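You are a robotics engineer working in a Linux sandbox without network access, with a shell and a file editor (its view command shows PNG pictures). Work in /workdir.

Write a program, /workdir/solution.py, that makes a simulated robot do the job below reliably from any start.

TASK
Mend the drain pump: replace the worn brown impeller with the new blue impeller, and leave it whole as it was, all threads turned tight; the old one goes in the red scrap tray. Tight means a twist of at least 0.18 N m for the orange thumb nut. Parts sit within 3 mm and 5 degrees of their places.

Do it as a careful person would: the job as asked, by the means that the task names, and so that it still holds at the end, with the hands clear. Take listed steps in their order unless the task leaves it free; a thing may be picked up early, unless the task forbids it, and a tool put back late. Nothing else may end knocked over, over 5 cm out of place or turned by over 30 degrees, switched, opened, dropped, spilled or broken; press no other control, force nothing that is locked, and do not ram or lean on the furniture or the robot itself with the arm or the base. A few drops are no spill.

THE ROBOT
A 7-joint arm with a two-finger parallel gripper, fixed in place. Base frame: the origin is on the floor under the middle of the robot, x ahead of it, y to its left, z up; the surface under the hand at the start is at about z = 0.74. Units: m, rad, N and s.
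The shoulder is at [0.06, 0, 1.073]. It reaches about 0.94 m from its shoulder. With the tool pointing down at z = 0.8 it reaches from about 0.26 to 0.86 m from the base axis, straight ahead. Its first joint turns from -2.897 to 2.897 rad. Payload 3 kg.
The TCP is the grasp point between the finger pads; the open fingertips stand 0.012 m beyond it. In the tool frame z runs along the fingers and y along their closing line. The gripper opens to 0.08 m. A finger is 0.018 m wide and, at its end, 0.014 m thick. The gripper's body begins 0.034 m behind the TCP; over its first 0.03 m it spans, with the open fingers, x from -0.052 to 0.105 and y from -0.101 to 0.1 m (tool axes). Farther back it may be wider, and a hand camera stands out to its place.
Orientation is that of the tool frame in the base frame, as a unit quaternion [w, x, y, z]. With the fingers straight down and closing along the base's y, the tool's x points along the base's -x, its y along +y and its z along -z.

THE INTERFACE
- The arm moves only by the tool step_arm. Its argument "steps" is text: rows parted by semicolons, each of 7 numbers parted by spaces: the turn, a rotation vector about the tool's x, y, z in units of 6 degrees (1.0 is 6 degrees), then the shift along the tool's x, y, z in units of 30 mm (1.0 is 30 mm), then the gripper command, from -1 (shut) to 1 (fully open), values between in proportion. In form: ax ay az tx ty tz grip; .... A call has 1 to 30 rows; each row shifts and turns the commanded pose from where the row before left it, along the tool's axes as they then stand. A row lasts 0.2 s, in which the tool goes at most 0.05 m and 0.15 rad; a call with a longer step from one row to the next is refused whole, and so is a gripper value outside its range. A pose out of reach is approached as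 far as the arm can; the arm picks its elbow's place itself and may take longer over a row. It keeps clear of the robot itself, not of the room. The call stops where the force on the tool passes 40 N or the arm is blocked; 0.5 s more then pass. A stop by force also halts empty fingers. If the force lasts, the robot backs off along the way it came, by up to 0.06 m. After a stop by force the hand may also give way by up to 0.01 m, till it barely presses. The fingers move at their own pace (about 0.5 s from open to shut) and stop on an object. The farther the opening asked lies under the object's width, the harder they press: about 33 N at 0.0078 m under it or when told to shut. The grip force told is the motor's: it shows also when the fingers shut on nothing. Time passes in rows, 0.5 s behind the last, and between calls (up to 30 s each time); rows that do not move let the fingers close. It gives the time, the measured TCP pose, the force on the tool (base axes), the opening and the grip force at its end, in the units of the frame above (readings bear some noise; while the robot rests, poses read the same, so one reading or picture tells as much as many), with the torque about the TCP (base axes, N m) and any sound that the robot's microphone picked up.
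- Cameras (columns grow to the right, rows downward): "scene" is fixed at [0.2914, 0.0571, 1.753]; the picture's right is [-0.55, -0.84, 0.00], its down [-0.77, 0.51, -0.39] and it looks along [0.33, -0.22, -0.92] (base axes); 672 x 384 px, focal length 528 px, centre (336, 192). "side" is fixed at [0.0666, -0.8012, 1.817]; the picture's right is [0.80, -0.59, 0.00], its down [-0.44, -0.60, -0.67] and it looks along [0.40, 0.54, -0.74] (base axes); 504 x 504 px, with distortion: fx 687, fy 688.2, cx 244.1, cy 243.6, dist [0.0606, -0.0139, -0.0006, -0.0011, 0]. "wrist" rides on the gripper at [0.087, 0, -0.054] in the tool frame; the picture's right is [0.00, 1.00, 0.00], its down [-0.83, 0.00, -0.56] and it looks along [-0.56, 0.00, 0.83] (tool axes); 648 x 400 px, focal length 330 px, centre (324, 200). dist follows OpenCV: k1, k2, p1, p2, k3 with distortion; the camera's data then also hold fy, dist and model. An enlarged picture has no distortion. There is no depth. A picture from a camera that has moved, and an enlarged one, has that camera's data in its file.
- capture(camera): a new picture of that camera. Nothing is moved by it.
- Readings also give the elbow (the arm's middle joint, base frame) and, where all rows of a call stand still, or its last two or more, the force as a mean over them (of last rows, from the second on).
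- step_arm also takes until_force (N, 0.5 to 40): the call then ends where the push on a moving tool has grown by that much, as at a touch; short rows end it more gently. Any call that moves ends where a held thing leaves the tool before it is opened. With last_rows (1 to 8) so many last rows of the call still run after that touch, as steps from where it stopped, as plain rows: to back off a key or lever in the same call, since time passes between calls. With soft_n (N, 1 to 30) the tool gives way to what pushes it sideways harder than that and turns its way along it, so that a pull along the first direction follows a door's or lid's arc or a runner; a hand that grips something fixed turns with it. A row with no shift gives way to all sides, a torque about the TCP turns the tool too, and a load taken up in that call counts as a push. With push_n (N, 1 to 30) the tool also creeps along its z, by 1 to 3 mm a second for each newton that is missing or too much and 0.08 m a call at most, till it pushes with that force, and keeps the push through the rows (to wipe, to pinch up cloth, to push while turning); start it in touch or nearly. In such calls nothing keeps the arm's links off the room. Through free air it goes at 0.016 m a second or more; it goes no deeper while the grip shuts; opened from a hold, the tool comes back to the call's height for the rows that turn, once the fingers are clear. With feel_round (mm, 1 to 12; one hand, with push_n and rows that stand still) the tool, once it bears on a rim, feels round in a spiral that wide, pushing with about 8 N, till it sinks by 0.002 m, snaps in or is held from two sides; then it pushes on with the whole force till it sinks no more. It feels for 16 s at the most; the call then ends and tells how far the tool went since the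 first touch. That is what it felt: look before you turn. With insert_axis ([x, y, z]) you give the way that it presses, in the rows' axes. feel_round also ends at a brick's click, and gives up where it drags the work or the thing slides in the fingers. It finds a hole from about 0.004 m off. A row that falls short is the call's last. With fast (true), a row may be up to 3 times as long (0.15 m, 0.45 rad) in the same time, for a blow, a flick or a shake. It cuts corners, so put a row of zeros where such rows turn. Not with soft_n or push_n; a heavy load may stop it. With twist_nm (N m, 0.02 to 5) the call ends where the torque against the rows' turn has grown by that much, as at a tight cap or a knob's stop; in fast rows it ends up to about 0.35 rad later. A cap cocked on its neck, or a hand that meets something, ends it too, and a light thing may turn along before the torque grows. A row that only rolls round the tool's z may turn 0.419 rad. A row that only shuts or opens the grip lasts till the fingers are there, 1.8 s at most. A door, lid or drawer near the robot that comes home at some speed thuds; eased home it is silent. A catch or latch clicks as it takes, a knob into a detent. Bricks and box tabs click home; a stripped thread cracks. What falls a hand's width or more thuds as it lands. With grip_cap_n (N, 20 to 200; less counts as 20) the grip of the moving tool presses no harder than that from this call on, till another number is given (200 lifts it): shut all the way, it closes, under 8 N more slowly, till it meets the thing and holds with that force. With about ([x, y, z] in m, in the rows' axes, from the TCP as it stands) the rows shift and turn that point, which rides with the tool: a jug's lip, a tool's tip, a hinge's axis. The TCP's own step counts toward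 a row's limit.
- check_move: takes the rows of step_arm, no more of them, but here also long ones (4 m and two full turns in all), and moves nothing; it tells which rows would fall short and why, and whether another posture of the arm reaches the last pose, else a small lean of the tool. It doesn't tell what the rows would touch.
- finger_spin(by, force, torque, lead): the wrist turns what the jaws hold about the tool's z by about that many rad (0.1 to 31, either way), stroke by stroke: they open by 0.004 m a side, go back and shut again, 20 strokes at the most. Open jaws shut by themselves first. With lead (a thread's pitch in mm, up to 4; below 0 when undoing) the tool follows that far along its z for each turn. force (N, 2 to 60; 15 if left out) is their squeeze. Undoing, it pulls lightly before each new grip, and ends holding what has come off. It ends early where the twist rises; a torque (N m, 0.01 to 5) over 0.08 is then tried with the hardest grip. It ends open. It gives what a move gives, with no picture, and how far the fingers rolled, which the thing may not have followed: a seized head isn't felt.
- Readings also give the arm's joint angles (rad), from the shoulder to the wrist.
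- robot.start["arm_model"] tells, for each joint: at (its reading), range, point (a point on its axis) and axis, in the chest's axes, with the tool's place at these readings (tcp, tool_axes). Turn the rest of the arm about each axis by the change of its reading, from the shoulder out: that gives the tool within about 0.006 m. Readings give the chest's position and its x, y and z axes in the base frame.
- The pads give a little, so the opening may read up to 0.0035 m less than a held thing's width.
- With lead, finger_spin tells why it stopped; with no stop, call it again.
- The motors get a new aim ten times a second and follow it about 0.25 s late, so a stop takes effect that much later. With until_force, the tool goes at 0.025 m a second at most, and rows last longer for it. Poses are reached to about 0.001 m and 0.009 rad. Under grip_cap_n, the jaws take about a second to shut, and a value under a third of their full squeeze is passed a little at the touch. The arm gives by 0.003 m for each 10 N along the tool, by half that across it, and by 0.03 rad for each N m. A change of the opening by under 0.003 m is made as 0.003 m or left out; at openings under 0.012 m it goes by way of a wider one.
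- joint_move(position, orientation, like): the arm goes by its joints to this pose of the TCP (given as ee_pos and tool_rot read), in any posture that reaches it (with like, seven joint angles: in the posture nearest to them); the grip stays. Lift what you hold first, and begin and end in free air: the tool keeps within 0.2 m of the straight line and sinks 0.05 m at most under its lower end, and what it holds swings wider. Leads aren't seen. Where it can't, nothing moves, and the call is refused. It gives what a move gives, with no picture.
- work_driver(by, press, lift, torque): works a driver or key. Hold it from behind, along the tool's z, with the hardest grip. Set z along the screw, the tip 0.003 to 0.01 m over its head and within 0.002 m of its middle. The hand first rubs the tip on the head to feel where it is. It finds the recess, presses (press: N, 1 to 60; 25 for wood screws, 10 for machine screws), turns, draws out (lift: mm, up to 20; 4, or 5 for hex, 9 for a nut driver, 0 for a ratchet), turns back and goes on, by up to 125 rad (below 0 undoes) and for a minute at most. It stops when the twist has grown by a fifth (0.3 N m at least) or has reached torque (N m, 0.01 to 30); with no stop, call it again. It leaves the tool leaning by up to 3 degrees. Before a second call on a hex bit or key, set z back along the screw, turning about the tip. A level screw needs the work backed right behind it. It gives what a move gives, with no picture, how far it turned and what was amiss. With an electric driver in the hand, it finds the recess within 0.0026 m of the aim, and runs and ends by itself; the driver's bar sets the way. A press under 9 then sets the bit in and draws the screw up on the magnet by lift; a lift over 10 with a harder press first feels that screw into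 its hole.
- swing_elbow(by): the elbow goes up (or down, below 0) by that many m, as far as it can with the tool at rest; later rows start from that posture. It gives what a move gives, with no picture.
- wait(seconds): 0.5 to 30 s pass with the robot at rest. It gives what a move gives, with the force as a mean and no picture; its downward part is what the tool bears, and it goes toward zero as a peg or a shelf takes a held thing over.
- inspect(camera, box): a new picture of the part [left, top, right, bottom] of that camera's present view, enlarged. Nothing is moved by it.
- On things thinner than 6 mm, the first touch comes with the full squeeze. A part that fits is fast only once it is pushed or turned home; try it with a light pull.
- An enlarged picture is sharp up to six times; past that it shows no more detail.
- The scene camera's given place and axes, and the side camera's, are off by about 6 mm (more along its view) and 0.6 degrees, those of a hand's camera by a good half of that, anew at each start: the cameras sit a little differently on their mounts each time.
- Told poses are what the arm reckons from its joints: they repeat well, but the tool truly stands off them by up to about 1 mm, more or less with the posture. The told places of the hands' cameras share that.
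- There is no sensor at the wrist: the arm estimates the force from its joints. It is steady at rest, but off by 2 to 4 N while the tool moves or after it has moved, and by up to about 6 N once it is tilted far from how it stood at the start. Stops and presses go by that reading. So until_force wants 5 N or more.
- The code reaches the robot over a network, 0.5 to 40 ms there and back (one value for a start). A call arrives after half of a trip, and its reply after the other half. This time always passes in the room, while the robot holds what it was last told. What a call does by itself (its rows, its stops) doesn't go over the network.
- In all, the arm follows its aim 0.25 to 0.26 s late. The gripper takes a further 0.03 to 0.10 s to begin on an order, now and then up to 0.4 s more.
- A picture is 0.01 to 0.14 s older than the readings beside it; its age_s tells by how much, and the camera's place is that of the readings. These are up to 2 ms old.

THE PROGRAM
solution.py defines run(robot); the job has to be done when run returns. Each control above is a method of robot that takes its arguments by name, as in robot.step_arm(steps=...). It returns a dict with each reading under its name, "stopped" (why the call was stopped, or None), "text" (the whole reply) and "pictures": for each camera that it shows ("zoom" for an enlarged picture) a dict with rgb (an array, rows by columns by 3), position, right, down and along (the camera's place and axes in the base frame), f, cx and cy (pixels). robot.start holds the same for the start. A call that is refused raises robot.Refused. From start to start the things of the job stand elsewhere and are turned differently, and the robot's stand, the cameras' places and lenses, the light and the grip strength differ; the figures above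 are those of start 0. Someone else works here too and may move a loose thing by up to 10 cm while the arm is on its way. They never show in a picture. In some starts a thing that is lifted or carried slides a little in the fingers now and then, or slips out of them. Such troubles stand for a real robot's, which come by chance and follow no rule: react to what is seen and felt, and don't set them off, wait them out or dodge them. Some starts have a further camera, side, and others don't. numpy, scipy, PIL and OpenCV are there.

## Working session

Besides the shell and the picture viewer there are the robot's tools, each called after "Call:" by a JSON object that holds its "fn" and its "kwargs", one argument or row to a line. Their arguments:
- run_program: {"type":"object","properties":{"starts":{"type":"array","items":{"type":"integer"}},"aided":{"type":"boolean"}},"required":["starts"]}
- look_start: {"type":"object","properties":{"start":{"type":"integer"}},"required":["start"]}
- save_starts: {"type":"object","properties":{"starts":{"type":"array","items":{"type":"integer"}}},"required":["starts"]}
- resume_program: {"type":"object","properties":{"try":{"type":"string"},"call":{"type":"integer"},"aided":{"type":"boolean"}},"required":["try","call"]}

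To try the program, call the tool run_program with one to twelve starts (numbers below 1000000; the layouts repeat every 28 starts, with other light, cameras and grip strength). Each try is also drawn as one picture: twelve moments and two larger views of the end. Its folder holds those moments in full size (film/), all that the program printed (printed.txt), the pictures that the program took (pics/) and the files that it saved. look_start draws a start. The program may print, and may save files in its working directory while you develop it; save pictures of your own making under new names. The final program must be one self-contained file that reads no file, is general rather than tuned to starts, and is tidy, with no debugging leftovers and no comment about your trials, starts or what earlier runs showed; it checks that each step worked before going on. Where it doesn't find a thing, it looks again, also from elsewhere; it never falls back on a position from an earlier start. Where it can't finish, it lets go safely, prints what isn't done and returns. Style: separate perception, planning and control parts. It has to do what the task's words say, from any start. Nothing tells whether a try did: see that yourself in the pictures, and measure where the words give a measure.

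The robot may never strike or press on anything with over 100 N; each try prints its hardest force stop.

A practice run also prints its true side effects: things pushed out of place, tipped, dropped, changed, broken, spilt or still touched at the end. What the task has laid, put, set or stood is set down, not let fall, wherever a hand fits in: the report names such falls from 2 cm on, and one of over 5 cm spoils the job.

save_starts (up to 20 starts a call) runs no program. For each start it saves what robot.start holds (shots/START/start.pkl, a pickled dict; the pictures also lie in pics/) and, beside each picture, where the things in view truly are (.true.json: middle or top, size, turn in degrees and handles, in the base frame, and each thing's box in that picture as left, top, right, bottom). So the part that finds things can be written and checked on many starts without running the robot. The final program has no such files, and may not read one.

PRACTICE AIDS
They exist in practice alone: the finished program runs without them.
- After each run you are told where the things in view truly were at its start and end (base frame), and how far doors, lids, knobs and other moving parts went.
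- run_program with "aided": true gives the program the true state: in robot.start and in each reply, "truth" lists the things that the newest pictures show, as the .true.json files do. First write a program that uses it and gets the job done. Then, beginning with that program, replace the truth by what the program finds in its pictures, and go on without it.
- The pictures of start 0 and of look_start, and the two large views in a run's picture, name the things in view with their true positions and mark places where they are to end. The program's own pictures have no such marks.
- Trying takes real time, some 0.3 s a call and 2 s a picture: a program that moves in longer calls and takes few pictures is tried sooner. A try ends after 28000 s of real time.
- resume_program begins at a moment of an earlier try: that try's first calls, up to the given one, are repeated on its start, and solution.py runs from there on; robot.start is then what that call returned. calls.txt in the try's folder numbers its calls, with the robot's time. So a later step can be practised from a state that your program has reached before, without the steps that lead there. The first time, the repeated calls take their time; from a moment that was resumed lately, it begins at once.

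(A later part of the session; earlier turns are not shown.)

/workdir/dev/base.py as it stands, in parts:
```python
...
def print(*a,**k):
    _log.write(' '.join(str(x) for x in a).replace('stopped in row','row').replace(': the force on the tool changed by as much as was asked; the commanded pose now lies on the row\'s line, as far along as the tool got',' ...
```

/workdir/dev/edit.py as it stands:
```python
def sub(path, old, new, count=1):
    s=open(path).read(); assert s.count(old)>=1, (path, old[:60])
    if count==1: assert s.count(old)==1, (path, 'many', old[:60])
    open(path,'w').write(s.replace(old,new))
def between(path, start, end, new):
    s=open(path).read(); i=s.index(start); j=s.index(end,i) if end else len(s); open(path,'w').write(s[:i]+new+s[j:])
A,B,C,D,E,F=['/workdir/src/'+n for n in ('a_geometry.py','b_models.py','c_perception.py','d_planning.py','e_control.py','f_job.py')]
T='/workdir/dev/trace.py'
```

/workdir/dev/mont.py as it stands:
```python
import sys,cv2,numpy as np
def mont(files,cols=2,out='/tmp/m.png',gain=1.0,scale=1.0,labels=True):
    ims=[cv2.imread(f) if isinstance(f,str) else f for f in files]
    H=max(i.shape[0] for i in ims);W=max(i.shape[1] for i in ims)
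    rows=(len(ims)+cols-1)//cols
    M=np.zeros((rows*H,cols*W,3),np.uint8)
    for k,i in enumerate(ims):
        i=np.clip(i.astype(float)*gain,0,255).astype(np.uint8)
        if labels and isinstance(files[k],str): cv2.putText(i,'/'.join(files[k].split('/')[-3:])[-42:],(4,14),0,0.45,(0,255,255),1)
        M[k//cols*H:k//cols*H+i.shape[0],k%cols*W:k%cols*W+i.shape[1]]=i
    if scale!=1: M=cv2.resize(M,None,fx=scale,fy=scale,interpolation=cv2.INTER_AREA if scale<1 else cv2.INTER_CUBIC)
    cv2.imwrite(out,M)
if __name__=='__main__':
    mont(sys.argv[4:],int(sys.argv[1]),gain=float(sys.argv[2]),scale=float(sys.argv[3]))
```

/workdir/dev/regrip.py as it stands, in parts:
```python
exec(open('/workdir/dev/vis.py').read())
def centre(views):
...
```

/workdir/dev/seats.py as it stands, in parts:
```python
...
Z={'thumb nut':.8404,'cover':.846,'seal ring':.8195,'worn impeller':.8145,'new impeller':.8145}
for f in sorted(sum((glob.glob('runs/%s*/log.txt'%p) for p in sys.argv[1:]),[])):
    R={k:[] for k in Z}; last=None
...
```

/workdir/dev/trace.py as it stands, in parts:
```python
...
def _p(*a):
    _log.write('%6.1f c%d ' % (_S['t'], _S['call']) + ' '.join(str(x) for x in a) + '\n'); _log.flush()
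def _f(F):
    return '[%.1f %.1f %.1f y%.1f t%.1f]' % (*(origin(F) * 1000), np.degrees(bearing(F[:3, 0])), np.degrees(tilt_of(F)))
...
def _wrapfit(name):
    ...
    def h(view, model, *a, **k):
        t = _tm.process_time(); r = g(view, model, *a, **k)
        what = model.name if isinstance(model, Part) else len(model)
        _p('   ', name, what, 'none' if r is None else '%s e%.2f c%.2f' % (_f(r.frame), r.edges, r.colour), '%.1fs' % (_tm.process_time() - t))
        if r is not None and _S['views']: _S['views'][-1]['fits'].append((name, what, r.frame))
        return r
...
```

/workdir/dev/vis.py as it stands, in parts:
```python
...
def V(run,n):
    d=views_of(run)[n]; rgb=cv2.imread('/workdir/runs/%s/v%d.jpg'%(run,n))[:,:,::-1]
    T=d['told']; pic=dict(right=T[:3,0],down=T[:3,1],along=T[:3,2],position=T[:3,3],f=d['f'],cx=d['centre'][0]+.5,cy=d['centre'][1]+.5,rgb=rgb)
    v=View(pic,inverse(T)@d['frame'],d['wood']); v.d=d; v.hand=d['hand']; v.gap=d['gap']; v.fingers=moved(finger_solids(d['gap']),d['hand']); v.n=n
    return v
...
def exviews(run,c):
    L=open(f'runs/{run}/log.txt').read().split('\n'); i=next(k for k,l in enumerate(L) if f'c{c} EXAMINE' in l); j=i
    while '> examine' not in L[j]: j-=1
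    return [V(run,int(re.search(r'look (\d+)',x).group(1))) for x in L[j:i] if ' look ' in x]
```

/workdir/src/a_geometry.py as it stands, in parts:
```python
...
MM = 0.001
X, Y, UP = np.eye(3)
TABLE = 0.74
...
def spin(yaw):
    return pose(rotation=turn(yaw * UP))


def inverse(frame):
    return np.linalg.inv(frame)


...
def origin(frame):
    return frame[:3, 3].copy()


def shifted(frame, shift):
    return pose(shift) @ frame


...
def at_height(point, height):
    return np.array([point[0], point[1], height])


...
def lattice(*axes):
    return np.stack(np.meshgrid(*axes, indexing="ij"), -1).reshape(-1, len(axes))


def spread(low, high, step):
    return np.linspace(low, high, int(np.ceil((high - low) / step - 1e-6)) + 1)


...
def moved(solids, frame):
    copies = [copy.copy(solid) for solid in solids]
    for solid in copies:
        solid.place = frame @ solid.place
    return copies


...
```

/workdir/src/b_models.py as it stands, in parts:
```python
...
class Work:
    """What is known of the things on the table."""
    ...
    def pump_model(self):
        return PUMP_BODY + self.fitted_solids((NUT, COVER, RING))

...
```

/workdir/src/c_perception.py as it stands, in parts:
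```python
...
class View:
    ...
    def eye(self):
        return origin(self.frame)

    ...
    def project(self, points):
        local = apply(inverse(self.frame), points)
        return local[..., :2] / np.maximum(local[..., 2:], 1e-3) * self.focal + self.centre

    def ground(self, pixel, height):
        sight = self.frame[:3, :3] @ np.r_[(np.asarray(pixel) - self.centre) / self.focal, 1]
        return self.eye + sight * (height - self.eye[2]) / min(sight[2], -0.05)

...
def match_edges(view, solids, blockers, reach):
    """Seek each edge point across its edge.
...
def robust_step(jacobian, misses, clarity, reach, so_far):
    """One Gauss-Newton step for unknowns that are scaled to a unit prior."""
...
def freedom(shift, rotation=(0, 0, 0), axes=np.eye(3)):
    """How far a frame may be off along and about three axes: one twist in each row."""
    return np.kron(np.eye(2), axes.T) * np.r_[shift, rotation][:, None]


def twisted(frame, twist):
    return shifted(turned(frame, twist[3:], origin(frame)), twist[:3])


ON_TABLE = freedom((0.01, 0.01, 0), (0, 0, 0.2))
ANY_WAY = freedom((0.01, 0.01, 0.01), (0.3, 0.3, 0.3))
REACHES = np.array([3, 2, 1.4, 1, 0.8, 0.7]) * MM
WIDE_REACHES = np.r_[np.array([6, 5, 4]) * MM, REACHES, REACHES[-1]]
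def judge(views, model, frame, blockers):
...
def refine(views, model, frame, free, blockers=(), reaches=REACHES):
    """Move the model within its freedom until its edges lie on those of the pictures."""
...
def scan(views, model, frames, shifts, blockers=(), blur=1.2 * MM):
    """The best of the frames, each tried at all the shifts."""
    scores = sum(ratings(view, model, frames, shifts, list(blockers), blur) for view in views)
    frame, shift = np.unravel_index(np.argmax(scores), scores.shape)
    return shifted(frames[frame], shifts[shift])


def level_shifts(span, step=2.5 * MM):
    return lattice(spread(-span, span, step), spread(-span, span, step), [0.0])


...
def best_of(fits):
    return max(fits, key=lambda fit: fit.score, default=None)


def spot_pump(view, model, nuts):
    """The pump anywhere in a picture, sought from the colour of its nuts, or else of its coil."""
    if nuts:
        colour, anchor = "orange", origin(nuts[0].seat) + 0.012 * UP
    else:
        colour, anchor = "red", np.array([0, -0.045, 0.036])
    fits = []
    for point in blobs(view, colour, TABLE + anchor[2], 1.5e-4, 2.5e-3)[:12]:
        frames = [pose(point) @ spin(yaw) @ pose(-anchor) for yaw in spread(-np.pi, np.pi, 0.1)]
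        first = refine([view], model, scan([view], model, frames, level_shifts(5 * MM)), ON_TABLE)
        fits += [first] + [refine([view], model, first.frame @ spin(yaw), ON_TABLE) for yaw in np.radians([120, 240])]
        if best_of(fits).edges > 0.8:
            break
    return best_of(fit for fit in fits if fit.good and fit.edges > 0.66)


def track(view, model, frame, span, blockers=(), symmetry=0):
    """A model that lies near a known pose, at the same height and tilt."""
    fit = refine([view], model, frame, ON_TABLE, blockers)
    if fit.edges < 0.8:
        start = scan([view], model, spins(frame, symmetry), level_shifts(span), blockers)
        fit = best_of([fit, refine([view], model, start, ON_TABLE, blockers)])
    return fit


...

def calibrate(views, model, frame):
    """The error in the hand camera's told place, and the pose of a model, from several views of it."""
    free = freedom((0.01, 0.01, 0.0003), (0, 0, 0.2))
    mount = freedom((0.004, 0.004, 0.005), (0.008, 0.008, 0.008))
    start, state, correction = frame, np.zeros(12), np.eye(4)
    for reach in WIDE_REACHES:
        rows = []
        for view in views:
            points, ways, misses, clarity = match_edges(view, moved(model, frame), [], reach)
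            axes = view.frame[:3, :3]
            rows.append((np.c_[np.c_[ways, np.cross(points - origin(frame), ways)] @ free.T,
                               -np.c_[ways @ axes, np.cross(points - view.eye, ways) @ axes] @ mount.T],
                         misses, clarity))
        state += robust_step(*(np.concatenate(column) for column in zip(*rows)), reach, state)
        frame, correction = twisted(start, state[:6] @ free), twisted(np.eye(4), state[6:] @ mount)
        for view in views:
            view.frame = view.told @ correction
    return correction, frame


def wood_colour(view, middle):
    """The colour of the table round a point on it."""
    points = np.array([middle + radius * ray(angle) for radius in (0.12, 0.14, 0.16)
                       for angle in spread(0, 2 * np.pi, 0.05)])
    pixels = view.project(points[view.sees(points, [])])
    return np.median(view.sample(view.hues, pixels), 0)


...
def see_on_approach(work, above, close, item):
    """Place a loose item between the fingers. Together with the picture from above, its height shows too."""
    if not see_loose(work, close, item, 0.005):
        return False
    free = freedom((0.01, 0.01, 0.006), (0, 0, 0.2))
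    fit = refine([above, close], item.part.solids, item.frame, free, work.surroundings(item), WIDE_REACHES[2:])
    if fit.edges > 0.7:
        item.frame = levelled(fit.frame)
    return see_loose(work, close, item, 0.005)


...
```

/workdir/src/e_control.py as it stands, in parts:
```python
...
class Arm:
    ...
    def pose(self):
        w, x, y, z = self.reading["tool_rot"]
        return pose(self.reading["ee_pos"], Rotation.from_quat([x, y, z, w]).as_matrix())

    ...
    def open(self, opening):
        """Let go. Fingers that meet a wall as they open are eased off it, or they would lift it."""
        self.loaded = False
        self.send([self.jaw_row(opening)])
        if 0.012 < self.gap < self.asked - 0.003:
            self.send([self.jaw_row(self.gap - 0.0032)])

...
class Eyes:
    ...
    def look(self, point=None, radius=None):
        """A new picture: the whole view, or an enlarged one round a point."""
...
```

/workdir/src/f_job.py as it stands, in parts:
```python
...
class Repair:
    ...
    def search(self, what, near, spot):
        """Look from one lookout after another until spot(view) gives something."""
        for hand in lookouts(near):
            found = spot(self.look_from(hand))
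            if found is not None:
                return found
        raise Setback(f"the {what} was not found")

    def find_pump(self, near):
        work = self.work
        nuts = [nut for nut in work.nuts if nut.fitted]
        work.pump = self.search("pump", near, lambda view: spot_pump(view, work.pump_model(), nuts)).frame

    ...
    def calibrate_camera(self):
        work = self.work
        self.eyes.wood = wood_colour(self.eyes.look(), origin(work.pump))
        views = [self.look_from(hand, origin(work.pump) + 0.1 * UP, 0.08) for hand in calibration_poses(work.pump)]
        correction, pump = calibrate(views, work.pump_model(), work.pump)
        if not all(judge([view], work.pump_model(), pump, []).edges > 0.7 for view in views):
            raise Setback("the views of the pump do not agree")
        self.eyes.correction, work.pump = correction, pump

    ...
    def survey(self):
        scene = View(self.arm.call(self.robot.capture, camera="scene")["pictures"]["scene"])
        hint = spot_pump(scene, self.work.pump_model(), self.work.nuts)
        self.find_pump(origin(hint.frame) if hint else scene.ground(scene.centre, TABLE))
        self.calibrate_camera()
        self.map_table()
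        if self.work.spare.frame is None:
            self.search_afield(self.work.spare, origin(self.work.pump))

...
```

```bash
cd /workdir && python3 - <<'EOF'
exec(open('/workdir/dev/edit.py').read())
between(C,'def calibrate(views','def wood_colour','''def rough_offsets(views, model, frame):
    """The level shift of a model and the shift of the camera on its mount that best explain each view's own fit."""
    shifts = lattice(*[spread(-0.021, 0.021, 3 * MM)] * 3)
    fits = [refine([view], model, scan([view], model, [frame], shifts, blur=2 * MM), ANY_HEIGHT) for view in views]
    effects = np.vstack([np.c_[np.eye(3, 2), -view.frame[:3, :3]] for view in views])
    offsets = np.linalg.lstsq(effects, np.ravel([origin(fit.frame) - origin(frame) for fit in fits]), rcond=None)[0]
    return np.r_[offsets[:2], 0], offsets[2:]


def calibrate(views, model, frame):
    """The error in the hand camera's told place, and the pose of a model, from several views of it."""
    free = freedom((0.01, 0.01, 0.0003), (0, 0, 0.2))
    mount = freedom((0.004, 0.004, 0.005), (0.008, 0.008, 0.008))
    model_shift, camera_shift = rough_offsets(views, model, frame)
    first_frame, first_correction = shifted(frame, model_shift), inverse(views[0].told) @ views[0].frame @ pose(camera_shift)
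    frame, correction, state = first_frame, first_correction, np.zeros(12)
    for reach in WIDE_REACHES[2:]:
        rows = []
        for view in views:
            view.frame = view.told @ correction
            points, ways, misses, clarity = match_edges(view, moved(model, frame), [], reach)
            axes = view.frame[:3, :3]
            rows.append((np.c_[np.c_[ways, np.cross(points - origin(frame), ways)] @ free.T,
                               -np.c_[ways @ axes, np.cross(points - view.eye, ways) @ axes] @ mount.T],
                         misses, clarity))
        state += robust_step(*(np.concatenate(column) for column in zip(*rows)), reach, state)
        frame, correction = twisted(first_frame, state[:6] @ free), twisted(first_correction, state[6:] @ mount)
    return correction, frame


''')
sub(C,'''    first_frame, first_correction = shifted(frame, model_shift), inverse(views[0].told) @ views[0].frame @ pose(camera_shift)
''','''    first_frame, first_correction = shifted(frame, model_shift), pose(camera_shift)
''')
sub(C,'''ANY_WAY = ''','''ANY_HEIGHT = freedom((0.01, 0.01, 0.01), (0, 0, 0.2))
ANY_WAY = ''')
sub(C,'''    free = freedom((0.01, 0.01, 0.006), (0, 0, 0.2))
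    fit = refine([above, close], item.part.solids, item.frame, free, work''','''    fit = refine([above, close], item.part.solids, item.frame, ANY_HEIGHT, work''')
between(C,'''        first = refine([view], model, scan([view], model, frames, level_shifts(5 * MM)), ON_TABLE)''','def track(','''        first = refine([view], model, scan([view], model, frames, level_shifts(5 * MM)), ANY_HEIGHT)
        fits += [refine([view], model, first.frame @ spin(yaw), ANY_HEIGHT) for yaw in np.radians([0, 120, 240])]
        if best_of(fits).edges > 0.8:
            break
    fit = best_of(fit for fit in fits if fit.good and fit.edges > 0.7 and abs(fit.frame[2, 3] - TABLE) < 0.04)
    if fit is None:
        return None
    middle = origin(fit.frame) + 0.06 * UP
    return pose(at_height(view.ground(view.project(middle), TABLE + 0.06), TABLE), fit.frame[:3, :3])


''')
sub(C,'''    """The pump anywhere in a picture, sought from the colour of its nuts, or else of its coil."""''','''    """The pump's pose anywhere in a picture, sought from the colour of its nuts, or else of its coil."""''')
sub(F,'spot_pump(view, work.pump_model(), nuts)).frame','spot_pump(view, work.pump_model(), nuts))')
sub(F,'''origin(hint.frame) if hint else scene.ground(scene.centre, TABLE))''','''scene.ground(scene.centre, TABLE) if hint is None else origin(hint))''')
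sub(F,'''        self.eyes.wood = wood_colour(self.eyes.look(), origin(work.pump))
''','''        self.eyes.correction, self.eyes.wood = np.eye(4), wood_colour(self.eyes.look(), origin(work.pump))
''')
sub(T,'''        what = model.name if''','''        if isinstance(r, np.ndarray): _p('   ', name, _f(r), '%.1fs' % (_tm.process_time() - t)); return r
        what = model.name if''')
EOF
cat > dev/caltest.py <<'E'
exec(open('/workdir/dev/vis.py').read())
from multiprocessing import Pool
def one(a):
    run,seed=a; L=open(f'runs/{run}/log.txt').read().split('\n'); looks=[int(re.search(r'look (\d+)',l).group(1)) for l in L if ' look ' in l]
    k=next(i for i,l in enumerate(L) if 'spot_pump' in l and ' c1 ' not in l and 'none' not in l); n0=int(L[k].split()[1][1:]); i=looks.index(n0)
    v0=V(run,n0); vs=[V(run,n) for n in looks[i+2:i+7]]; w=Work()
    cal=next((l for l in L if ' CAL ' in l),None); C0=np.zeros(3) if cal is None else np.array(re.search(r'CAL \[(.*?)\]',cal).group(1).split(),float)/1000
    rng=np.random.default_rng(seed); want=rng.choice([-1,1],3)*np.array([.005,.005,.012]); e=pose(C0-want) if cal else np.eye(4)
    for v in [v0]+vs: v.told=v.told@e; v.frame=v.told.copy()
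    t=time.process_time(); P0=spot_pump(v0,w.pump_model(),w.nuts); t0=time.process_time()-t
    if P0 is None: return run+' pump not found'
    t=time.process_time(); C,P=calibrate(vs,w.pump_model(),P0)
    return '%s %s err %s edges %s %.0fs %.0fs'%(run,origin(C)*1000,(origin(C)-want)*1000,np.array([judge([v],w.pump_model(),P,[]).edges for v in vs]),t0,time.process_time()-t)
runs=[f.split('/')[1] for f in sorted(sum((glob.glob('runs/%s*/log.txt'%p) for p in sys.argv[1:]),[])) if 'start16' not in f]
with Pool(2) as p:
    for r in p.imap(one,[(r,i) for i,r in enumerate(runs)]): print(r,flush=True)
E
python3 dev/caltest.py 026 020
```

```text
020_start10 [ 5.    5.   11.99] err [-0.    0.   -0.01] edges [0.93 0.93 0.94 0.89 0.9 ] 3s 3s
020_start11 [-5.    4.97 12.02] err [ 0.   -0.03  0.02] edges [0.86 0.93 0.91 0.92 0.89] 3s 3s
020_start12 [  5.    -5.   -12.01] err [-0.    0.   -0.01] edges [0.9  0.91 0.9  0.88 0.88] 3s 3s
020_start15 [  5.01  -5.02 -11.99] err [ 0.01 -0.02  0.01] edges [0.9  0.91 0.89 0.89 0.9 ] 3s 3s
020_start17 [ 4.98  5.   11.99] err [-0.02  0.   -0.01] edges [0.92 0.94 0.92 0.91 0.87] 3s 3s
020_start20 [  5.     5.01 -12.01] err [-0.    0.01 -0.01] edges [0.92 0.9  0.91 0.88 0.94] 3s 3s
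020_start22 [-5.01  5.   11.99] err [-0.01  0.   -0.01] edges [0.93 0.92 0.91 0.87 0.9 ] 3s 3s
020_start4 [ 5.    4.98 12.  ] err [-0.   -0.02  0.  ] edges [0.93 0.96 0.89 0.91 0.9 ] 3s 3s
020_start5 [  5.    -4.99 -11.99] err [-0.    0.01  0.01] edges [0.91 0.91 0.89 0.89 0.86] 3s 3s
020_start7 [-5.    5.02 11.97] err [-0.    0.02 -0.03] edges [0.95 0.96 0.9  0.88 0.93] 3s 3s
020_start8 [  5.01   4.99 -12.  ] err [ 0.01 -0.01  0.  ] edges [0.93 0.93 0.94 0.92 0.89] 3s 3s
026_start32 [-3.72  0.59 11.41] err [ 1.28  5.59 -0.59] edges [0.93 0.94 0.93 0.92 0.89] 3s 3s
026_start36 [ 4.99 -5.   12.  ] err [-0.01  0.    0.  ] edges [0.93 0.95 0.92 0.93 0.91] 3s 3s
026_start38 [ 5.01  4.99 11.97] err [ 0.01 -0.01 -0.03] edges [0.89 0.92 0.9  0.9  0.88] 3s 3s
026_start40 [-5.02  4.99 11.99] err [-0.02 -0.01 -0.01] edges [0.89 0.86 0.88 0.83 0.84] 3s 3s
026_start43 [ 5.02  5.   12.01] err [0.02 0.   0.01] edges [0.93 0.94 0.89 0.89 0.87] 3s 3s
026_start44 [ 4.99  4.98 12.03] err [-0.01 -0.02  0.03] edges [0.88 0.91 0.93 0.84 0.93] 3s 3s
026_start45 [  4.59   4.7  -12.18] err [-0.41 -0.3  -0.18] edges [0.89 0.93 0.92 0.9  0.85] 3s 3s
026_start48 [  5.    -5.   -12.02] err [ 0.    0.   -0.02] edges [0.88 0.89 0.91 0.84 0.89] 6s 3s
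026_start50 [  5.01  -5.   -12.01] err [ 0.01 -0.   -0.01] edges [0.89 0.93 0.88 0.88 0.93] 3s 3s
026_start52 [  5.    -5.   -12.02] err [ 0.    0.   -0.02] edges [0.88 0.94 0.91 0.85 0.89] 3s 3s
026_start54 [ -5.01   4.98 -11.98] err [-0.01 -0.02  0.02] edges [0.89 0.93 0.94 0.91 0.95] 3s 3s
026_start55 [ 4.99 -4.98 11.98] err [-0.01  0.02 -0.02] edges [0.92 0.91 0.92 0.88 0.94] 3s 3s
```

```bash
cd /workdir && grep CAL runs/026_start45/log.txt; awk '{c=substr($2,2)+0} c>=55 && c<=135' runs/026_start45/log.txt | cut -c1-190 | sed "s/{'grip_cap_n': 200}/cap/" | head -120
```

```text
  73.0 c41 CAL [-1.47 -4.02  2.54] [ 0.22 -0.65  0.37] wood [ 0.13 -0.26  4.87] pump [532.4 -102.5 740.0 y-40.9 t0.0] tray [578.6 -382.0 744.0 y110.6 t0.0] spare [579.3 182.1 742.0 y-13.7 t0.0]
  90.3 c55     arm 3  [0.5666, -0.0627, 0.8492] F [0.4, 0.4, 0.6] Mz 0.12 gap 0.0324 0.1 q7 -0.929 el -0.01 
  92.7 c56     arm 6 cap [0.5667, -0.063, 0.8494] F [0.3, -0.9, 0.1] Mz 0.0 gap 0.024 40.0 q7 0.056 el 0.00 
  94.5 c57     arm 6  [0.5663, -0.0626, 0.8497] F [-0.4, 0.7, -0.1] Mz 0.04 gap 0.024 40.3 q7 -1.881 el -0.03 
  97.6 c58     arm 9 cap [0.5664, -0.0628, 0.8506] F [0.0, -0.2, 0.0] Mz -0.02 gap 0.025 40.0 q7 0.061 el -0.00 
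  99.3 c59     arm 6  [0.5666, -0.0629, 0.8509] F [-0.8, -0.7, -1.2] Mz 0.11 gap 0.025 40.0 q7 -1.901 el -0.03 
 102.2 c60     arm 9 cap [0.5666, -0.0627, 0.8509] F [0.4, -0.6, 0.1] Mz 0.07 gap 0.0245 23.2 q7 0.066 el 0.00 
 103.9 c61     arm 6  [0.5665, -0.0628, 0.8513] F [0.9, -0.6, 2.0] Mz -0.02 gap 0.0244 22.4 q7 -1.906 el -0.03 
 106.6 c62     arm 9 cap [0.5665, -0.0629, 0.8515] F [0.8, -1.1, 0.4] Mz -0.09 gap 0.0243 22.5 q7 0.059 el 0.00 
 108.3 c63     arm 6  [0.5666, -0.063, 0.8518] F [-1.6, -1.0, 1.4] Mz 0.15 gap 0.0243 22.4 q7 -1.904 el -0.03 
 111.9 c64     arm 9 cap [0.5666, -0.0629, 0.8519] F [-1.1, -0.1, 0.3] Mz 0.18 gap 0.0252 24.0 q7 0.059 el 0.00 
 113.6 c65     arm 6  [0.5664, -0.0628, 0.8522] F [-1.5, -1.6, 0.8] Mz 0.08 gap 0.0252 24.7 q7 -1.894 el -0.03 
 116.6 c66     arm 9 cap [0.5661, -0.0626, 0.853] F [0.7, 0.5, 1.2] Mz 0.08 gap 0.0245 23.0 q7 0.07 el -0.00 
 118.3 c67     arm 6  [0.5665, -0.0629, 0.8533] F [1.0, -0.5, 0.0] Mz 0.03 gap 0.0244 22.2 q7 -1.895 el -0.03 
 121.5 c68     arm 9 cap [0.5665, -0.0624, 0.8535] F [-1.0, 1.4, 0.2] Mz 0.06 gap 0.0241 23.6 q7 0.066 el -0.00 
 123.2 c69     arm 6  [0.5666, -0.0626, 0.8539] F [0.2, -2.2, 0.8] Mz 0.02 gap 0.024 22.6 q7 -1.904 el -0.03 
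 126.6 c70     arm 9 cap [0.5665, -0.0626, 0.8541] F [-0.7, -0.2, 0.5] Mz 0.06 gap 0.0252 23.7 q7 0.058 el 0.00 
 128.3 c71     arm 6  [0.5666, -0.0628, 0.8544] F [0.0, -0.2, -0.5] Mz 0.01 gap 0.0252 24.3 q7 -1.911 el -0.03 
 131.2 c72     arm 9 cap [0.5662, -0.0626, 0.8546] F [1.3, -0.4, 1.4] Mz 0.0 gap 0.0248 23.4 q7 0.068 el 0.00 
 132.9 c73     arm 6  [0.5667, -0.0631, 0.855] F [-0.4, -1.6, -0.5] Mz 0.02 gap 0.0248 22.9 q7 -1.901 el -0.03 
 135.6 c74     arm 9 cap [0.5666, -0.0626, 0.8551] F [-1.4, 0.8, 1.1] Mz -0.04 gap 0.0239 19.7 q7 0.077 el -0.00 
 137.3 c75     arm 6  [0.5666, -0.0624, 0.8555] F [-0.3, 0.0, -0.1] Mz 0.05 gap 0.0236 18.9 q7 -1.901 el -0.03 
 140.9 c76     arm 9 cap [0.5667, -0.0629, 0.8557] F [-0.6, 1.0, -0.3] Mz 0.07 gap 0.0251 23.9 q7 0.056 el -0.00 
 142.6 c77     arm 6  [0.5665, -0.0627, 0.856] F [0.6, 0.4, 1.0] Mz 0.16 gap 0.0251 23.7 q7 -1.913 el -0.03 
 146.2 c78     arm 9 cap [0.5665, -0.0628, 0.856] F [-1.6, -0.2, -0.4] Mz 0.03 gap 0.0249 24.1 q7 0.068 el 0.00 
 148.2 c79     arm 6  [0.5666, -0.0628, 0.8564] F [0.2, -2.8, 0.4] Mz 0.09 gap 0.0249 24.4 q7 -1.918 el -0.03 
 151.3 c80     arm 9 cap [0.5662, -0.0627, 0.8565] F [0.3, -0.7, 0.6] Mz 0.01 gap 0.0236 20.3 q7 0.063 el 0.00 
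 153.2 c81     arm 6  [0.5667, -0.0631, 0.8568] F [-0.2, -0.5, -0.3] Mz -0.06 gap 0.0236 19.8 q7 -1.918 el -0.03 
 156.4 c82     arm 9 cap [0.5662, -0.0626, 0.8571] F [1.6, -1.0, 1.4] Mz 0.06 gap 0.025 23.6 q7 0.051 el 0.00 
 158.1 c83     arm 6  [0.5667, -0.063, 0.8577] F [-0.4, -1.8, 1.3] Mz 0.14 gap 0.025 23.9 q7 -1.911 el -0.03 
 161.5 c84     arm 9 cap [0.5667, -0.0626, 0.858] F [0.5, 0.6, 1.2] Mz 0.07 gap 0.025 24.4 q7 0.061 el -0.00 
 163.2 c85     arm 6  [0.5666, -0.0628, 0.8584] F [-0.6, -2.1, 0.9] Mz 0.09 gap 0.0249 23.9 q7 -1.915 el -0.03 
 166.3 c86     arm 9 cap [0.5662, -0.0628, 0.8583] F [0.1, 0.9, 0.5] Mz 0.06 gap 0.0236 19.9 q7 0.075 el 0.00 
 168.1 c87     arm 6  [0.5668, -0.0633, 0.8587] F [-0.1, -5.8, 0.1] Mz -0.02 gap 0.0236 19.9 q7 -1.916 el -0.03 
 171.2 c88     arm 9 cap [0.5664, -0.0628, 0.8594] F [-0.3, -1.0, -0.6] Mz 0.09 gap 0.0248 23.8 q7 0.063 el 0.00 
 172.9 c89     arm 6  [0.5669, -0.0631, 0.8597] F [-1.9, -1.0, 0.3] Mz 0.11 gap 0.0248 23.9 q7 -1.918 el -0.03 
 176.0 c90     arm 9 cap [0.5663, -0.0628, 0.8597] F [-0.4, 0.8, -0.3] Mz 0.05 gap 0.0248 24.1 q7 0.056 el 0.00 
 177.8 c91     arm 6  [0.5668, -0.0632, 0.8601] F [0.1, -0.4, -0.5] Mz 0.1 gap 0.0248 23.3 q7 -1.939 el -0.02 
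 180.7 c92     arm 9 cap [0.5667, -0.0628, 0.8606] F [0.3, -0.1, 0.8] Mz 0.16 gap 0.0234 20.1 q7 0.052 el 0.00 
 182.4 c93     arm 6  [0.5669, -0.0628, 0.8608] F [-0.1, -0.4, -0.3] Mz 0.05 gap 0.0234 18.9 q7 -1.915 el -0.03 
 185.5 c94     arm 9 cap [0.5668, -0.063, 0.8604] F [0.1, -1.2, -1.0] Mz 0.02 gap 0.0248 23.0 q7 0.075 el -0.00 
 187.2 c95     arm 6  [0.5666, -0.0624, 0.8617] F [-0.8, 0.3, 0.9] Mz -0.05 gap 0.0248 23.3 q7 -1.918 el -0.03 
 188.7 c96     arm 4  [0.5667, -0.0623, 0.8614] F [-0.6, 0.1, -0.5] Mz 0.0 gap 0.0327 0.0 q7 -0.911 el -0.01 
 188.7 c97    look 97 f330
 188.7 c97     on_seat thumb nut [566.6 -62.2 838.3 y-40.9 t0.5] e0.97 c0.92 0.1s
 188.7 c97    SEAT thumb nut True 5.9 [([0.566, -0.062, 0.846], -152.0, 0), ([0.482, -0.092, 0.84], -41.0, 0), ([0.55, -0.151, 0.84], -41.0, 0)]
 189.6 c98     arm 1  [0.5666, -0.0629, 0.8563] F [-0.4, -1.1, 0.7] Mz 0.05 gap 0.0327 0.1 q7 -0.932 el -0.01 
 190.7 c99     arm 3  [0.5667, -0.0619, 0.856] F [0.5, -1.5, 0.1] Mz 0.09 gap 0.0327 0.0 q7 -0.927 el -0.01 
 192.8 c100     arm 6 cap [0.5663, -0.0624, 0.8558] F [-3.1, -0.4, 1.2] Mz 0.08 gap 0.0236 18.3 q7 0.056 el 0.00 
 195.1 c101     arm 6  [0.5673, -0.0615, 0.857] F [4.3, -0.5, 0.1] Mz 0.06 gap 0.0252 23.8 q7 -1.916 el -0.03 
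 198.5 c102     arm 9 cap [0.5671, -0.0602, 0.857] F [4.2, 3.5, 0.3] Mz 0.06 gap 0.0236 18.7 q7 0.063 el 0.00 
 200.8 c103     arm 6  [0.5676, -0.0623, 0.857] F [6.1, 1.0, -0.1] Mz -0.03 gap 0.0252 23.7 q7 -1.92 el -0.03 
 204.5 c104     arm 9 cap [0.5673, -0.06, 0.8564] F [4.2, 5.0, -1.0] Mz 0.08 gap 0.0236 19.4 q7 0.063 el 0.00 
 206.2 c105     arm 6  [0.5675, -0.0617, 0.8567] F [4.4, -0.7, 0.3] Mz -0.12 gap 0.0252 28.5 q7 -1.916 el -0.03 
 209.3 c106     arm 9 cap [0.5678, -0.0595, 0.8564] F [2.9, 3.6, 0.0] Mz 0.14 gap 0.0236 18.9 q7 0.056 el 0.00 
 211.0 c107     arm 6  [0.5676, -0.0621, 0.8563] F [4.2, 0.6, 0.8] Mz -0.15 gap 0.0252 28.1 q7 -1.923 el -0.03 
 214.6 c108     arm 9 cap [0.5678, -0.0595, 0.8566] F [2.3, 4.4, 0.5] Mz 0.05 gap 0.0236 18.7 q7 0.058 el 0.00 
 216.3 c109     arm 6  [0.568, -0.0621, 0.8569] F [3.4, -0.7, 1.9] Mz -0.06 gap 0.0253 25.8 q7 -1.922 el -0.02 
 217.8 c110     arm 4  [0.567, -0.0623, 0.857] F [1.2, -1.0, 0.4] Mz 0.15 gap 0.0332 0.0 q7 -0.946 el -0.01 
 217.8 c111    look 111 f330
 217.8 c111     on_seat thumb nut [567.1 -62.3 832.1 y-40.9 t0.1] e0.50 c0.58 0.1s
 217.8 c111    SEAT thumb nut False 5.9 [([0.567, -0.058, 0.846], -162.0, 0), ([0.483, -0.092, 0.84], -38.0, 0), ([0.555, -0.147, 0.84], -38.0, 0)]
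 217.8 c111 !! SETBACK in unscrew the nut is not between the fingers [([0.567, -0.058, 0.846], -162.0, 0), ([0.483, -0.092, 0.84], -38.0, 0), ([0.555, -0.147, 0.84], -38.0, 0)]
 217.8 c111 > back_off 
 218.6 c112     arm 1  [0.5666, -0.0625, 0.8567] F [0.8, -0.4, 0.2] Mz 0.11 gap 0.0332 0.1 q7 -0.953 el -0.01 
 219.5 c113     arm 2  [0.566, -0.0621, 0.9149] F [0.1, -1.0, 1.5] Mz 0.08 gap 0.0332 0.1 q7 -0.976 el -0.01 
 219.5 c113 > park thumb nut
 219.5 c113 > unscrew thumb nut
 219.5 c113 > reach_fitted thumb nut
 220.2 c114     arm 1  [0.5672, -0.0619, 0.9149] F [0.5, -0.3, -0.2] Mz 0.12 gap 0.0332 0.0 q7 -0.953 el -0.01 
 220.9 c115     arm 1  [0.5672, -0.062, 0.9149] F [0.5, -0.3, -0.1] Mz 0.12 gap 0.0332 0.0 q7 -0.955 el -0.01 
 220.9 c116    look 116 f438
 220.9 c116     track 38 [534.6 -99.0 740.0 y-37.7 t0.0] e0.92 c0.94 0.2s
 220.9 c116    PUMP True [534.6 -99.0 740.0 y-37.7 t0.0] [([0.535, -0.099, 0.79], -38.0, 0)]
 220.9 c116     on_seat thumb nut [566.4 -57.8 838.0 y-37.7 t0.4] e0.92 c0.92 0.1s
 220.9 c116    SEAT thumb nut True 5.56 [([0.567, -0.058, 0.846], -162.0, 0), ([0.483, -0.092, 0.84], -38.0, 0), ([0.555, -0.147, 0.84], -38.0, 0)]
 222.1 c117     arm 1  [0.5672, -0.062, 0.9149] F [0.4, -0.3, -0.1] Mz 0.11 gap 0.0332 0.0 q7 -0.955 el -0.01 
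 223.0 c118     arm 2  [0.5665, -0.0579, 0.8841] F [0.4, -1.3, 2.1] Mz 0.17 gap 0.0332 0.0 q7 -0.932 el -0.01 
 223.7 c119     arm 1 {'until_force': 8} [0.566, -0.058, 0.8838] F [0.0, -1.0, 1.9] Mz 0.16 gap 0.0332 0.2 q7 -0.934 el -0.01 
 225.6 c120     arm 7 {'until_force': 8} [0.5662, -0.0577, 0.8554] F [0.2, 0.8, -1.0] Mz 0.1 gap 0.0332 0.2 q7 -0.929 el -0.01 
 225.6 c121    look 121 f330
 225.6 c121    BETWEEN thumb nut True [-0.2  -0.18 -0.01] e0.97 c0.89
 228.0 c122     arm 6 cap [0.5662, -0.058, 0.8555] F [0.8, -0.4, 1.6] Mz 0.14 gap 0.0242 20.2 q7 0.061 el 0.00 
 229.7 c123     arm 6  [0.5667, -0.0568, 0.8562] F [0.1, 1.1, 2.3] Mz -0.18 gap 0.0254 24.8 q7 -1.916 el -0.03 
 233.0 c124     arm 9 cap [0.5665, -0.0568, 0.8562] F [0.9, 1.9, 0.3] Mz 0.06 gap 0.0242 23.6 q7 0.054 el 0.00 
 234.9 c125     arm 6  [0.5675, -0.0579, 0.8564] F [2.4, -0.9, 0.8] Mz 0.04 gap 0.0252 24.1 q7 -1.93 el -0.02 
 237.7 c126     arm 9 cap [0.567, -0.0562, 0.8559] F [2.5, 1.9, 1.6] Mz 0.08 gap 0.0242 23.0 q7 0.061 el 0.00 
 239.4 c127     arm 6  [0.5668, -0.0575, 0.8564] F [0.6, 0.2, -0.2] Mz -0.01 gap 0.0252 24.7 q7 -1.908 el -0.02 
 242.3 c128     arm 9 cap [0.567, -0.0561, 0.8559] F [0.6, 2.0, 0.8] Mz 0.03 gap 0.0242 22.9 q7 0.045 el 0.00 
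 244.5 c129     arm 6  [0.5672, -0.0581, 0.8565] F [2.3, -1.3, 1.4] Mz -0.25 gap 0.0252 25.3 q7 -1.923 el -0.02 
 247.6 c130     arm 9 cap [0.5676, -0.0557, 0.8555] F [3.2, 4.4, -0.1] Mz 0.14 gap 0.0241 19.5 q7 0.056 el 0.00 
 249.8 c131     arm 6  [0.5673, -0.0579, 0.856] F [3.6, 0.6, 0.9] Mz -0.05 gap 0.0253 24.2 q7 -1.927 el -0.02 
 251.2 c132     arm 4  [0.566, -0.0578, 0.8559] F [0.5, -0.7, -0.6] Mz 0.18 gap 0.0333 0.0 q7 -0.935 el -0.01 
 251.2 c133    look 133 f330
 251.2 c133     on_seat thumb nut [565.6 -57.5 839.8 y-37.7 t1.3] e0.52 c0.76 0.1s
 251.2 c133    SEAT thumb nut False 5.56 [([0.566, -0.055, 0.846], -159.0, 0), ([0.485, -0.093, 0.84], -35.0, 0), ([0.559, -0.145, 0.84], -35.0, 0)]
 251.2 c133 !! SETBACK in unscrew the nut is not between the fingers [([0.566, -0.055, 0.846], -159.0, 0), ([0.485, -0.093, 0.84], -35.0, 0), ([0.559, -0.145, 0.84], -35.0, 0)]
 251.2 c133 > back_off 
 252.0 c134     arm 1  [0.5661, -0.0577, 0.8559] F [0.5, -0.1, -0.5] Mz 0.15 gap 0.0333 0.0 q7 -0.942 el -0.01 
 252.9 c135     arm 2  [0.5669, -0.0569, 0.9148] F [0.1, 0.2, 1.0] Mz 0.01 gap 0.0333 0.0 q7 -0.962 el -0.01 
 252.9 c135 > park thumb nut
 252.9 c135 > unscrew thumb nut
 252.9 c135 > reach_fitted thumb nut
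```

```bash
cd /workdir && grep CAL runs/026_start43/log.txt; awk '{c=substr($2,2)+0} c>=130 && c<=160' runs/026_start43/log.txt | cut -c1-190 | sed "s/{'grip_cap_n': 200}/cap/" | head -60
```

```text
  57.6 c41 CAL [ 2.15 -0.71  4.2 ] [-0.21 -0.    0.3 ] wood [ 0.19 -0.23  4.48] pump [449.3 -318.5 740.0 y-66.9 t0.0] tray [556.2 -581.9 744.0 y50.9 t0.0] spare [582.6 -15.1 742.0 y7.1 t0.0]
 222.3 c130     arm 1  [0.4088, -0.2871, 0.9144] F [-1.9, -0.8, -1.1] Mz 0.1 gap 0.0334 0.1 q7 -0.044 el -0.00 
 223.2 c131     arm 2  [0.4076, -0.2875, 0.878] F [-0.8, 0.7, -0.8] Mz 0.05 gap 0.0334 0.0 q7 -0.047 el 0.00 
 223.9 c132     arm 1 {'until_force': 8} [0.4076, -0.2874, 0.8781] F [-0.7, 0.8, -0.8] Mz 0.05 gap 0.0334 0.1 q7 -0.047 el 0.00 
 226.0 c133     arm 8 {'until_force': 8} [0.4087, -0.2868, 0.8501] F [-2.4, 0.5, 0.1] Mz -0.09 gap 0.0334 0.0 q7 -0.056 el 0.00 
 226.0 c134    look 134 f330
 226.0 c134    BETWEEN thumb nut True [ 0.64 -0.5   0.02] e0.99 c0.96
 227.2 c135     arm 3  [0.4087, -0.2873, 0.8493] F [-1.3, 0.3, -0.9] Mz -0.16 gap 0.0334 0.1 q7 -0.051 el 0.00 
 228.3 c136     arm 3  [0.4093, -0.2875, 0.8499] F [-2.4, 0.3, -0.6] Mz -0.08 gap 0.0334 0.0 q7 -0.049 el 0.00 
 229.4 c137     arm 3  [0.4077, -0.2879, 0.8501] F [-2.1, -0.4, -0.5] Mz -0.03 gap 0.0334 0.0 q7 -0.059 el 0.00 
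 230.6 c138     arm 3  [0.4092, -0.2879, 0.8503] F [-2.2, -0.6, -0.6] Mz -0.01 gap 0.0334 0.2 q7 -0.049 el 0.00 
 232.8 c139     arm 6 cap [0.4082, -0.2876, 0.8502] F [-4.7, -0.2, -2.3] Mz -0.09 gap 0.0241 39.5 q7 0.962 el 0.01 
 234.5 c140     arm 6  [0.4083, -0.2875, 0.8505] F [-6.0, 2.8, -2.0] Mz 0.02 gap 0.0234 38.9 q7 -1.065 el -0.01 
 237.8 c141     arm 9 cap [0.4079, -0.288, 0.8506] F [-4.0, 2.2, -0.8] Mz -0.13 gap 0.0246 38.7 q7 0.962 el 0.01 
 239.6 c142     arm 6  [0.4084, -0.2874, 0.8511] F [-6.0, 1.6, -0.5] Mz 0.0 gap 0.0246 38.2 q7 -1.082 el -0.00 
 243.0 c143     arm 9 cap [0.4078, -0.2872, 0.8509] F [-3.4, 1.0, -1.1] Mz 0.01 gap 0.0251 23.0 q7 0.956 el 0.01 
 244.7 c144     arm 6  [0.4079, -0.2871, 0.8512] F [-4.7, 0.0, -0.7] Mz -0.01 gap 0.0251 22.8 q7 -1.094 el -0.00 
 248.2 c145     arm 9 cap [0.408, -0.2874, 0.8513] F [-3.0, 1.3, -2.5] Mz 0.1 gap 0.0237 19.2 q7 0.934 el 0.01 
 249.9 c146     arm 6  [0.4083, -0.2872, 0.8516] F [-2.8, 2.4, -0.8] Mz -0.06 gap 0.0237 19.3 q7 -1.11 el 0.00 
 253.2 c147     arm 9 cap [0.4082, -0.2881, 0.8522] F [-5.7, -1.2, -1.4] Mz 0.12 gap 0.025 19.4 q7 0.939 el 0.01 
 254.9 c148     arm 6  [0.4093, -0.2868, 0.8522] F [-0.9, 2.9, -0.9] Mz 0.02 gap 0.025 19.4 q7 -1.105 el 0.00 
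 258.0 c149     arm 9 cap [0.4081, -0.2873, 0.8533] F [-3.6, 1.0, 0.2] Mz 0.01 gap 0.0254 17.0 q7 0.934 el 0.02 STOP stopped in row 9: the force on the tool passed its limit 
 258.0 c149 !! SETBACK in unscrew the hand was blocked [([0.296, -0.413, 0.748], -67.0, 0), ([0.408, -0.287, 0.841], 168.0, 0), ([0.444, -0.37, 0.84], -67.0, 0)]
 258.0 c149 > back_off 
 259.2 c150     arm 1  [0.4089, -0.288, 0.8532] F [-0.8, -0.2, -1.0] Mz 0.0 gap 0.0322 0.2 q7 0.934 el 0.02 
 260.4 c151     arm 3  [0.4082, -0.2875, 0.9149] F [-0.8, -0.3, -1.2] Mz -0.03 gap 0.0322 0.1 q7 1.016 el -0.00 
 260.4 c151 > park thumb nut
 260.4 c151 > unscrew thumb nut
 260.4 c151 > reach_fitted thumb nut
 262.5 c152     arm 8  [0.4083, -0.2873, 0.9152] F [-1.0, -0.1, -1.7] Mz 0.06 gap 0.0322 0.0 q7 -0.035 el -0.00 
 263.2 c153     arm 1  [0.4081, -0.2872, 0.9152] F [-0.2, -0.2, -1.0] Mz 0.03 gap 0.0322 0.1 q7 -0.033 el -0.00 
 263.2 c154    look 154 f452
 263.2 c154     track 35 [449.9 -318.8 740.0 y-66.7 t0.0] e0.82 c0.89 0.2s
 263.2 c154    PUMP True [450.0 -318.8 740.0 y-66.8 t0.0] [([0.45, -0.318, 0.79], -67.0, 0)]
 263.2 c154     on_seat thumb nut [408.4 -287.6 833.2 y-66.8 t0.3] e0.92 c0.97 0.1s
 263.2 c154    SEAT thumb nut True 0.75 [([0.296, -0.413, 0.748], -67.0, 0), ([0.408, -0.287, 0.841], 168.0, 0), ([0.444, -0.37, 0.84], -67.0, 0)]
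 264.4 c155     arm 1  [0.4082, -0.2873, 0.9152] F [-0.3, -0.2, -1.0] Mz 0.03 gap 0.0322 0.1 q7 -0.033 el -0.00 
 265.3 c156     arm 2  [0.4085, -0.2876, 0.8789] F [-1.7, -0.1, -0.7] Mz -0.01 gap 0.0322 0.2 q7 -0.082 el 0.01 
 266.1 c157     arm 1 {'until_force': 8} [0.4083, -0.2876, 0.8788] F [-1.4, 0.3, -1.0] Mz -0.04 gap 0.0322 0.0 q7 -0.08 el 0.01 
 268.0 c158     arm 7 {'until_force': 8} [0.4085, -0.2874, 0.8518] F [-2.0, 0.0, -0.5] Mz 0.04 gap 0.0322 0.0 q7 -0.127 el 0.02 
 268.0 c159    look 159 f330
 268.0 c159    BETWEEN thumb nut True [0.66 0.14 0.01] e0.98 c1.00
 269.2 c160     arm 3  [0.409, -0.288, 0.8517] F [-1.4, 0.2, -1.3] Mz 0.02 gap 0.0322 0.1 q7 -0.129 el 0.02 
```

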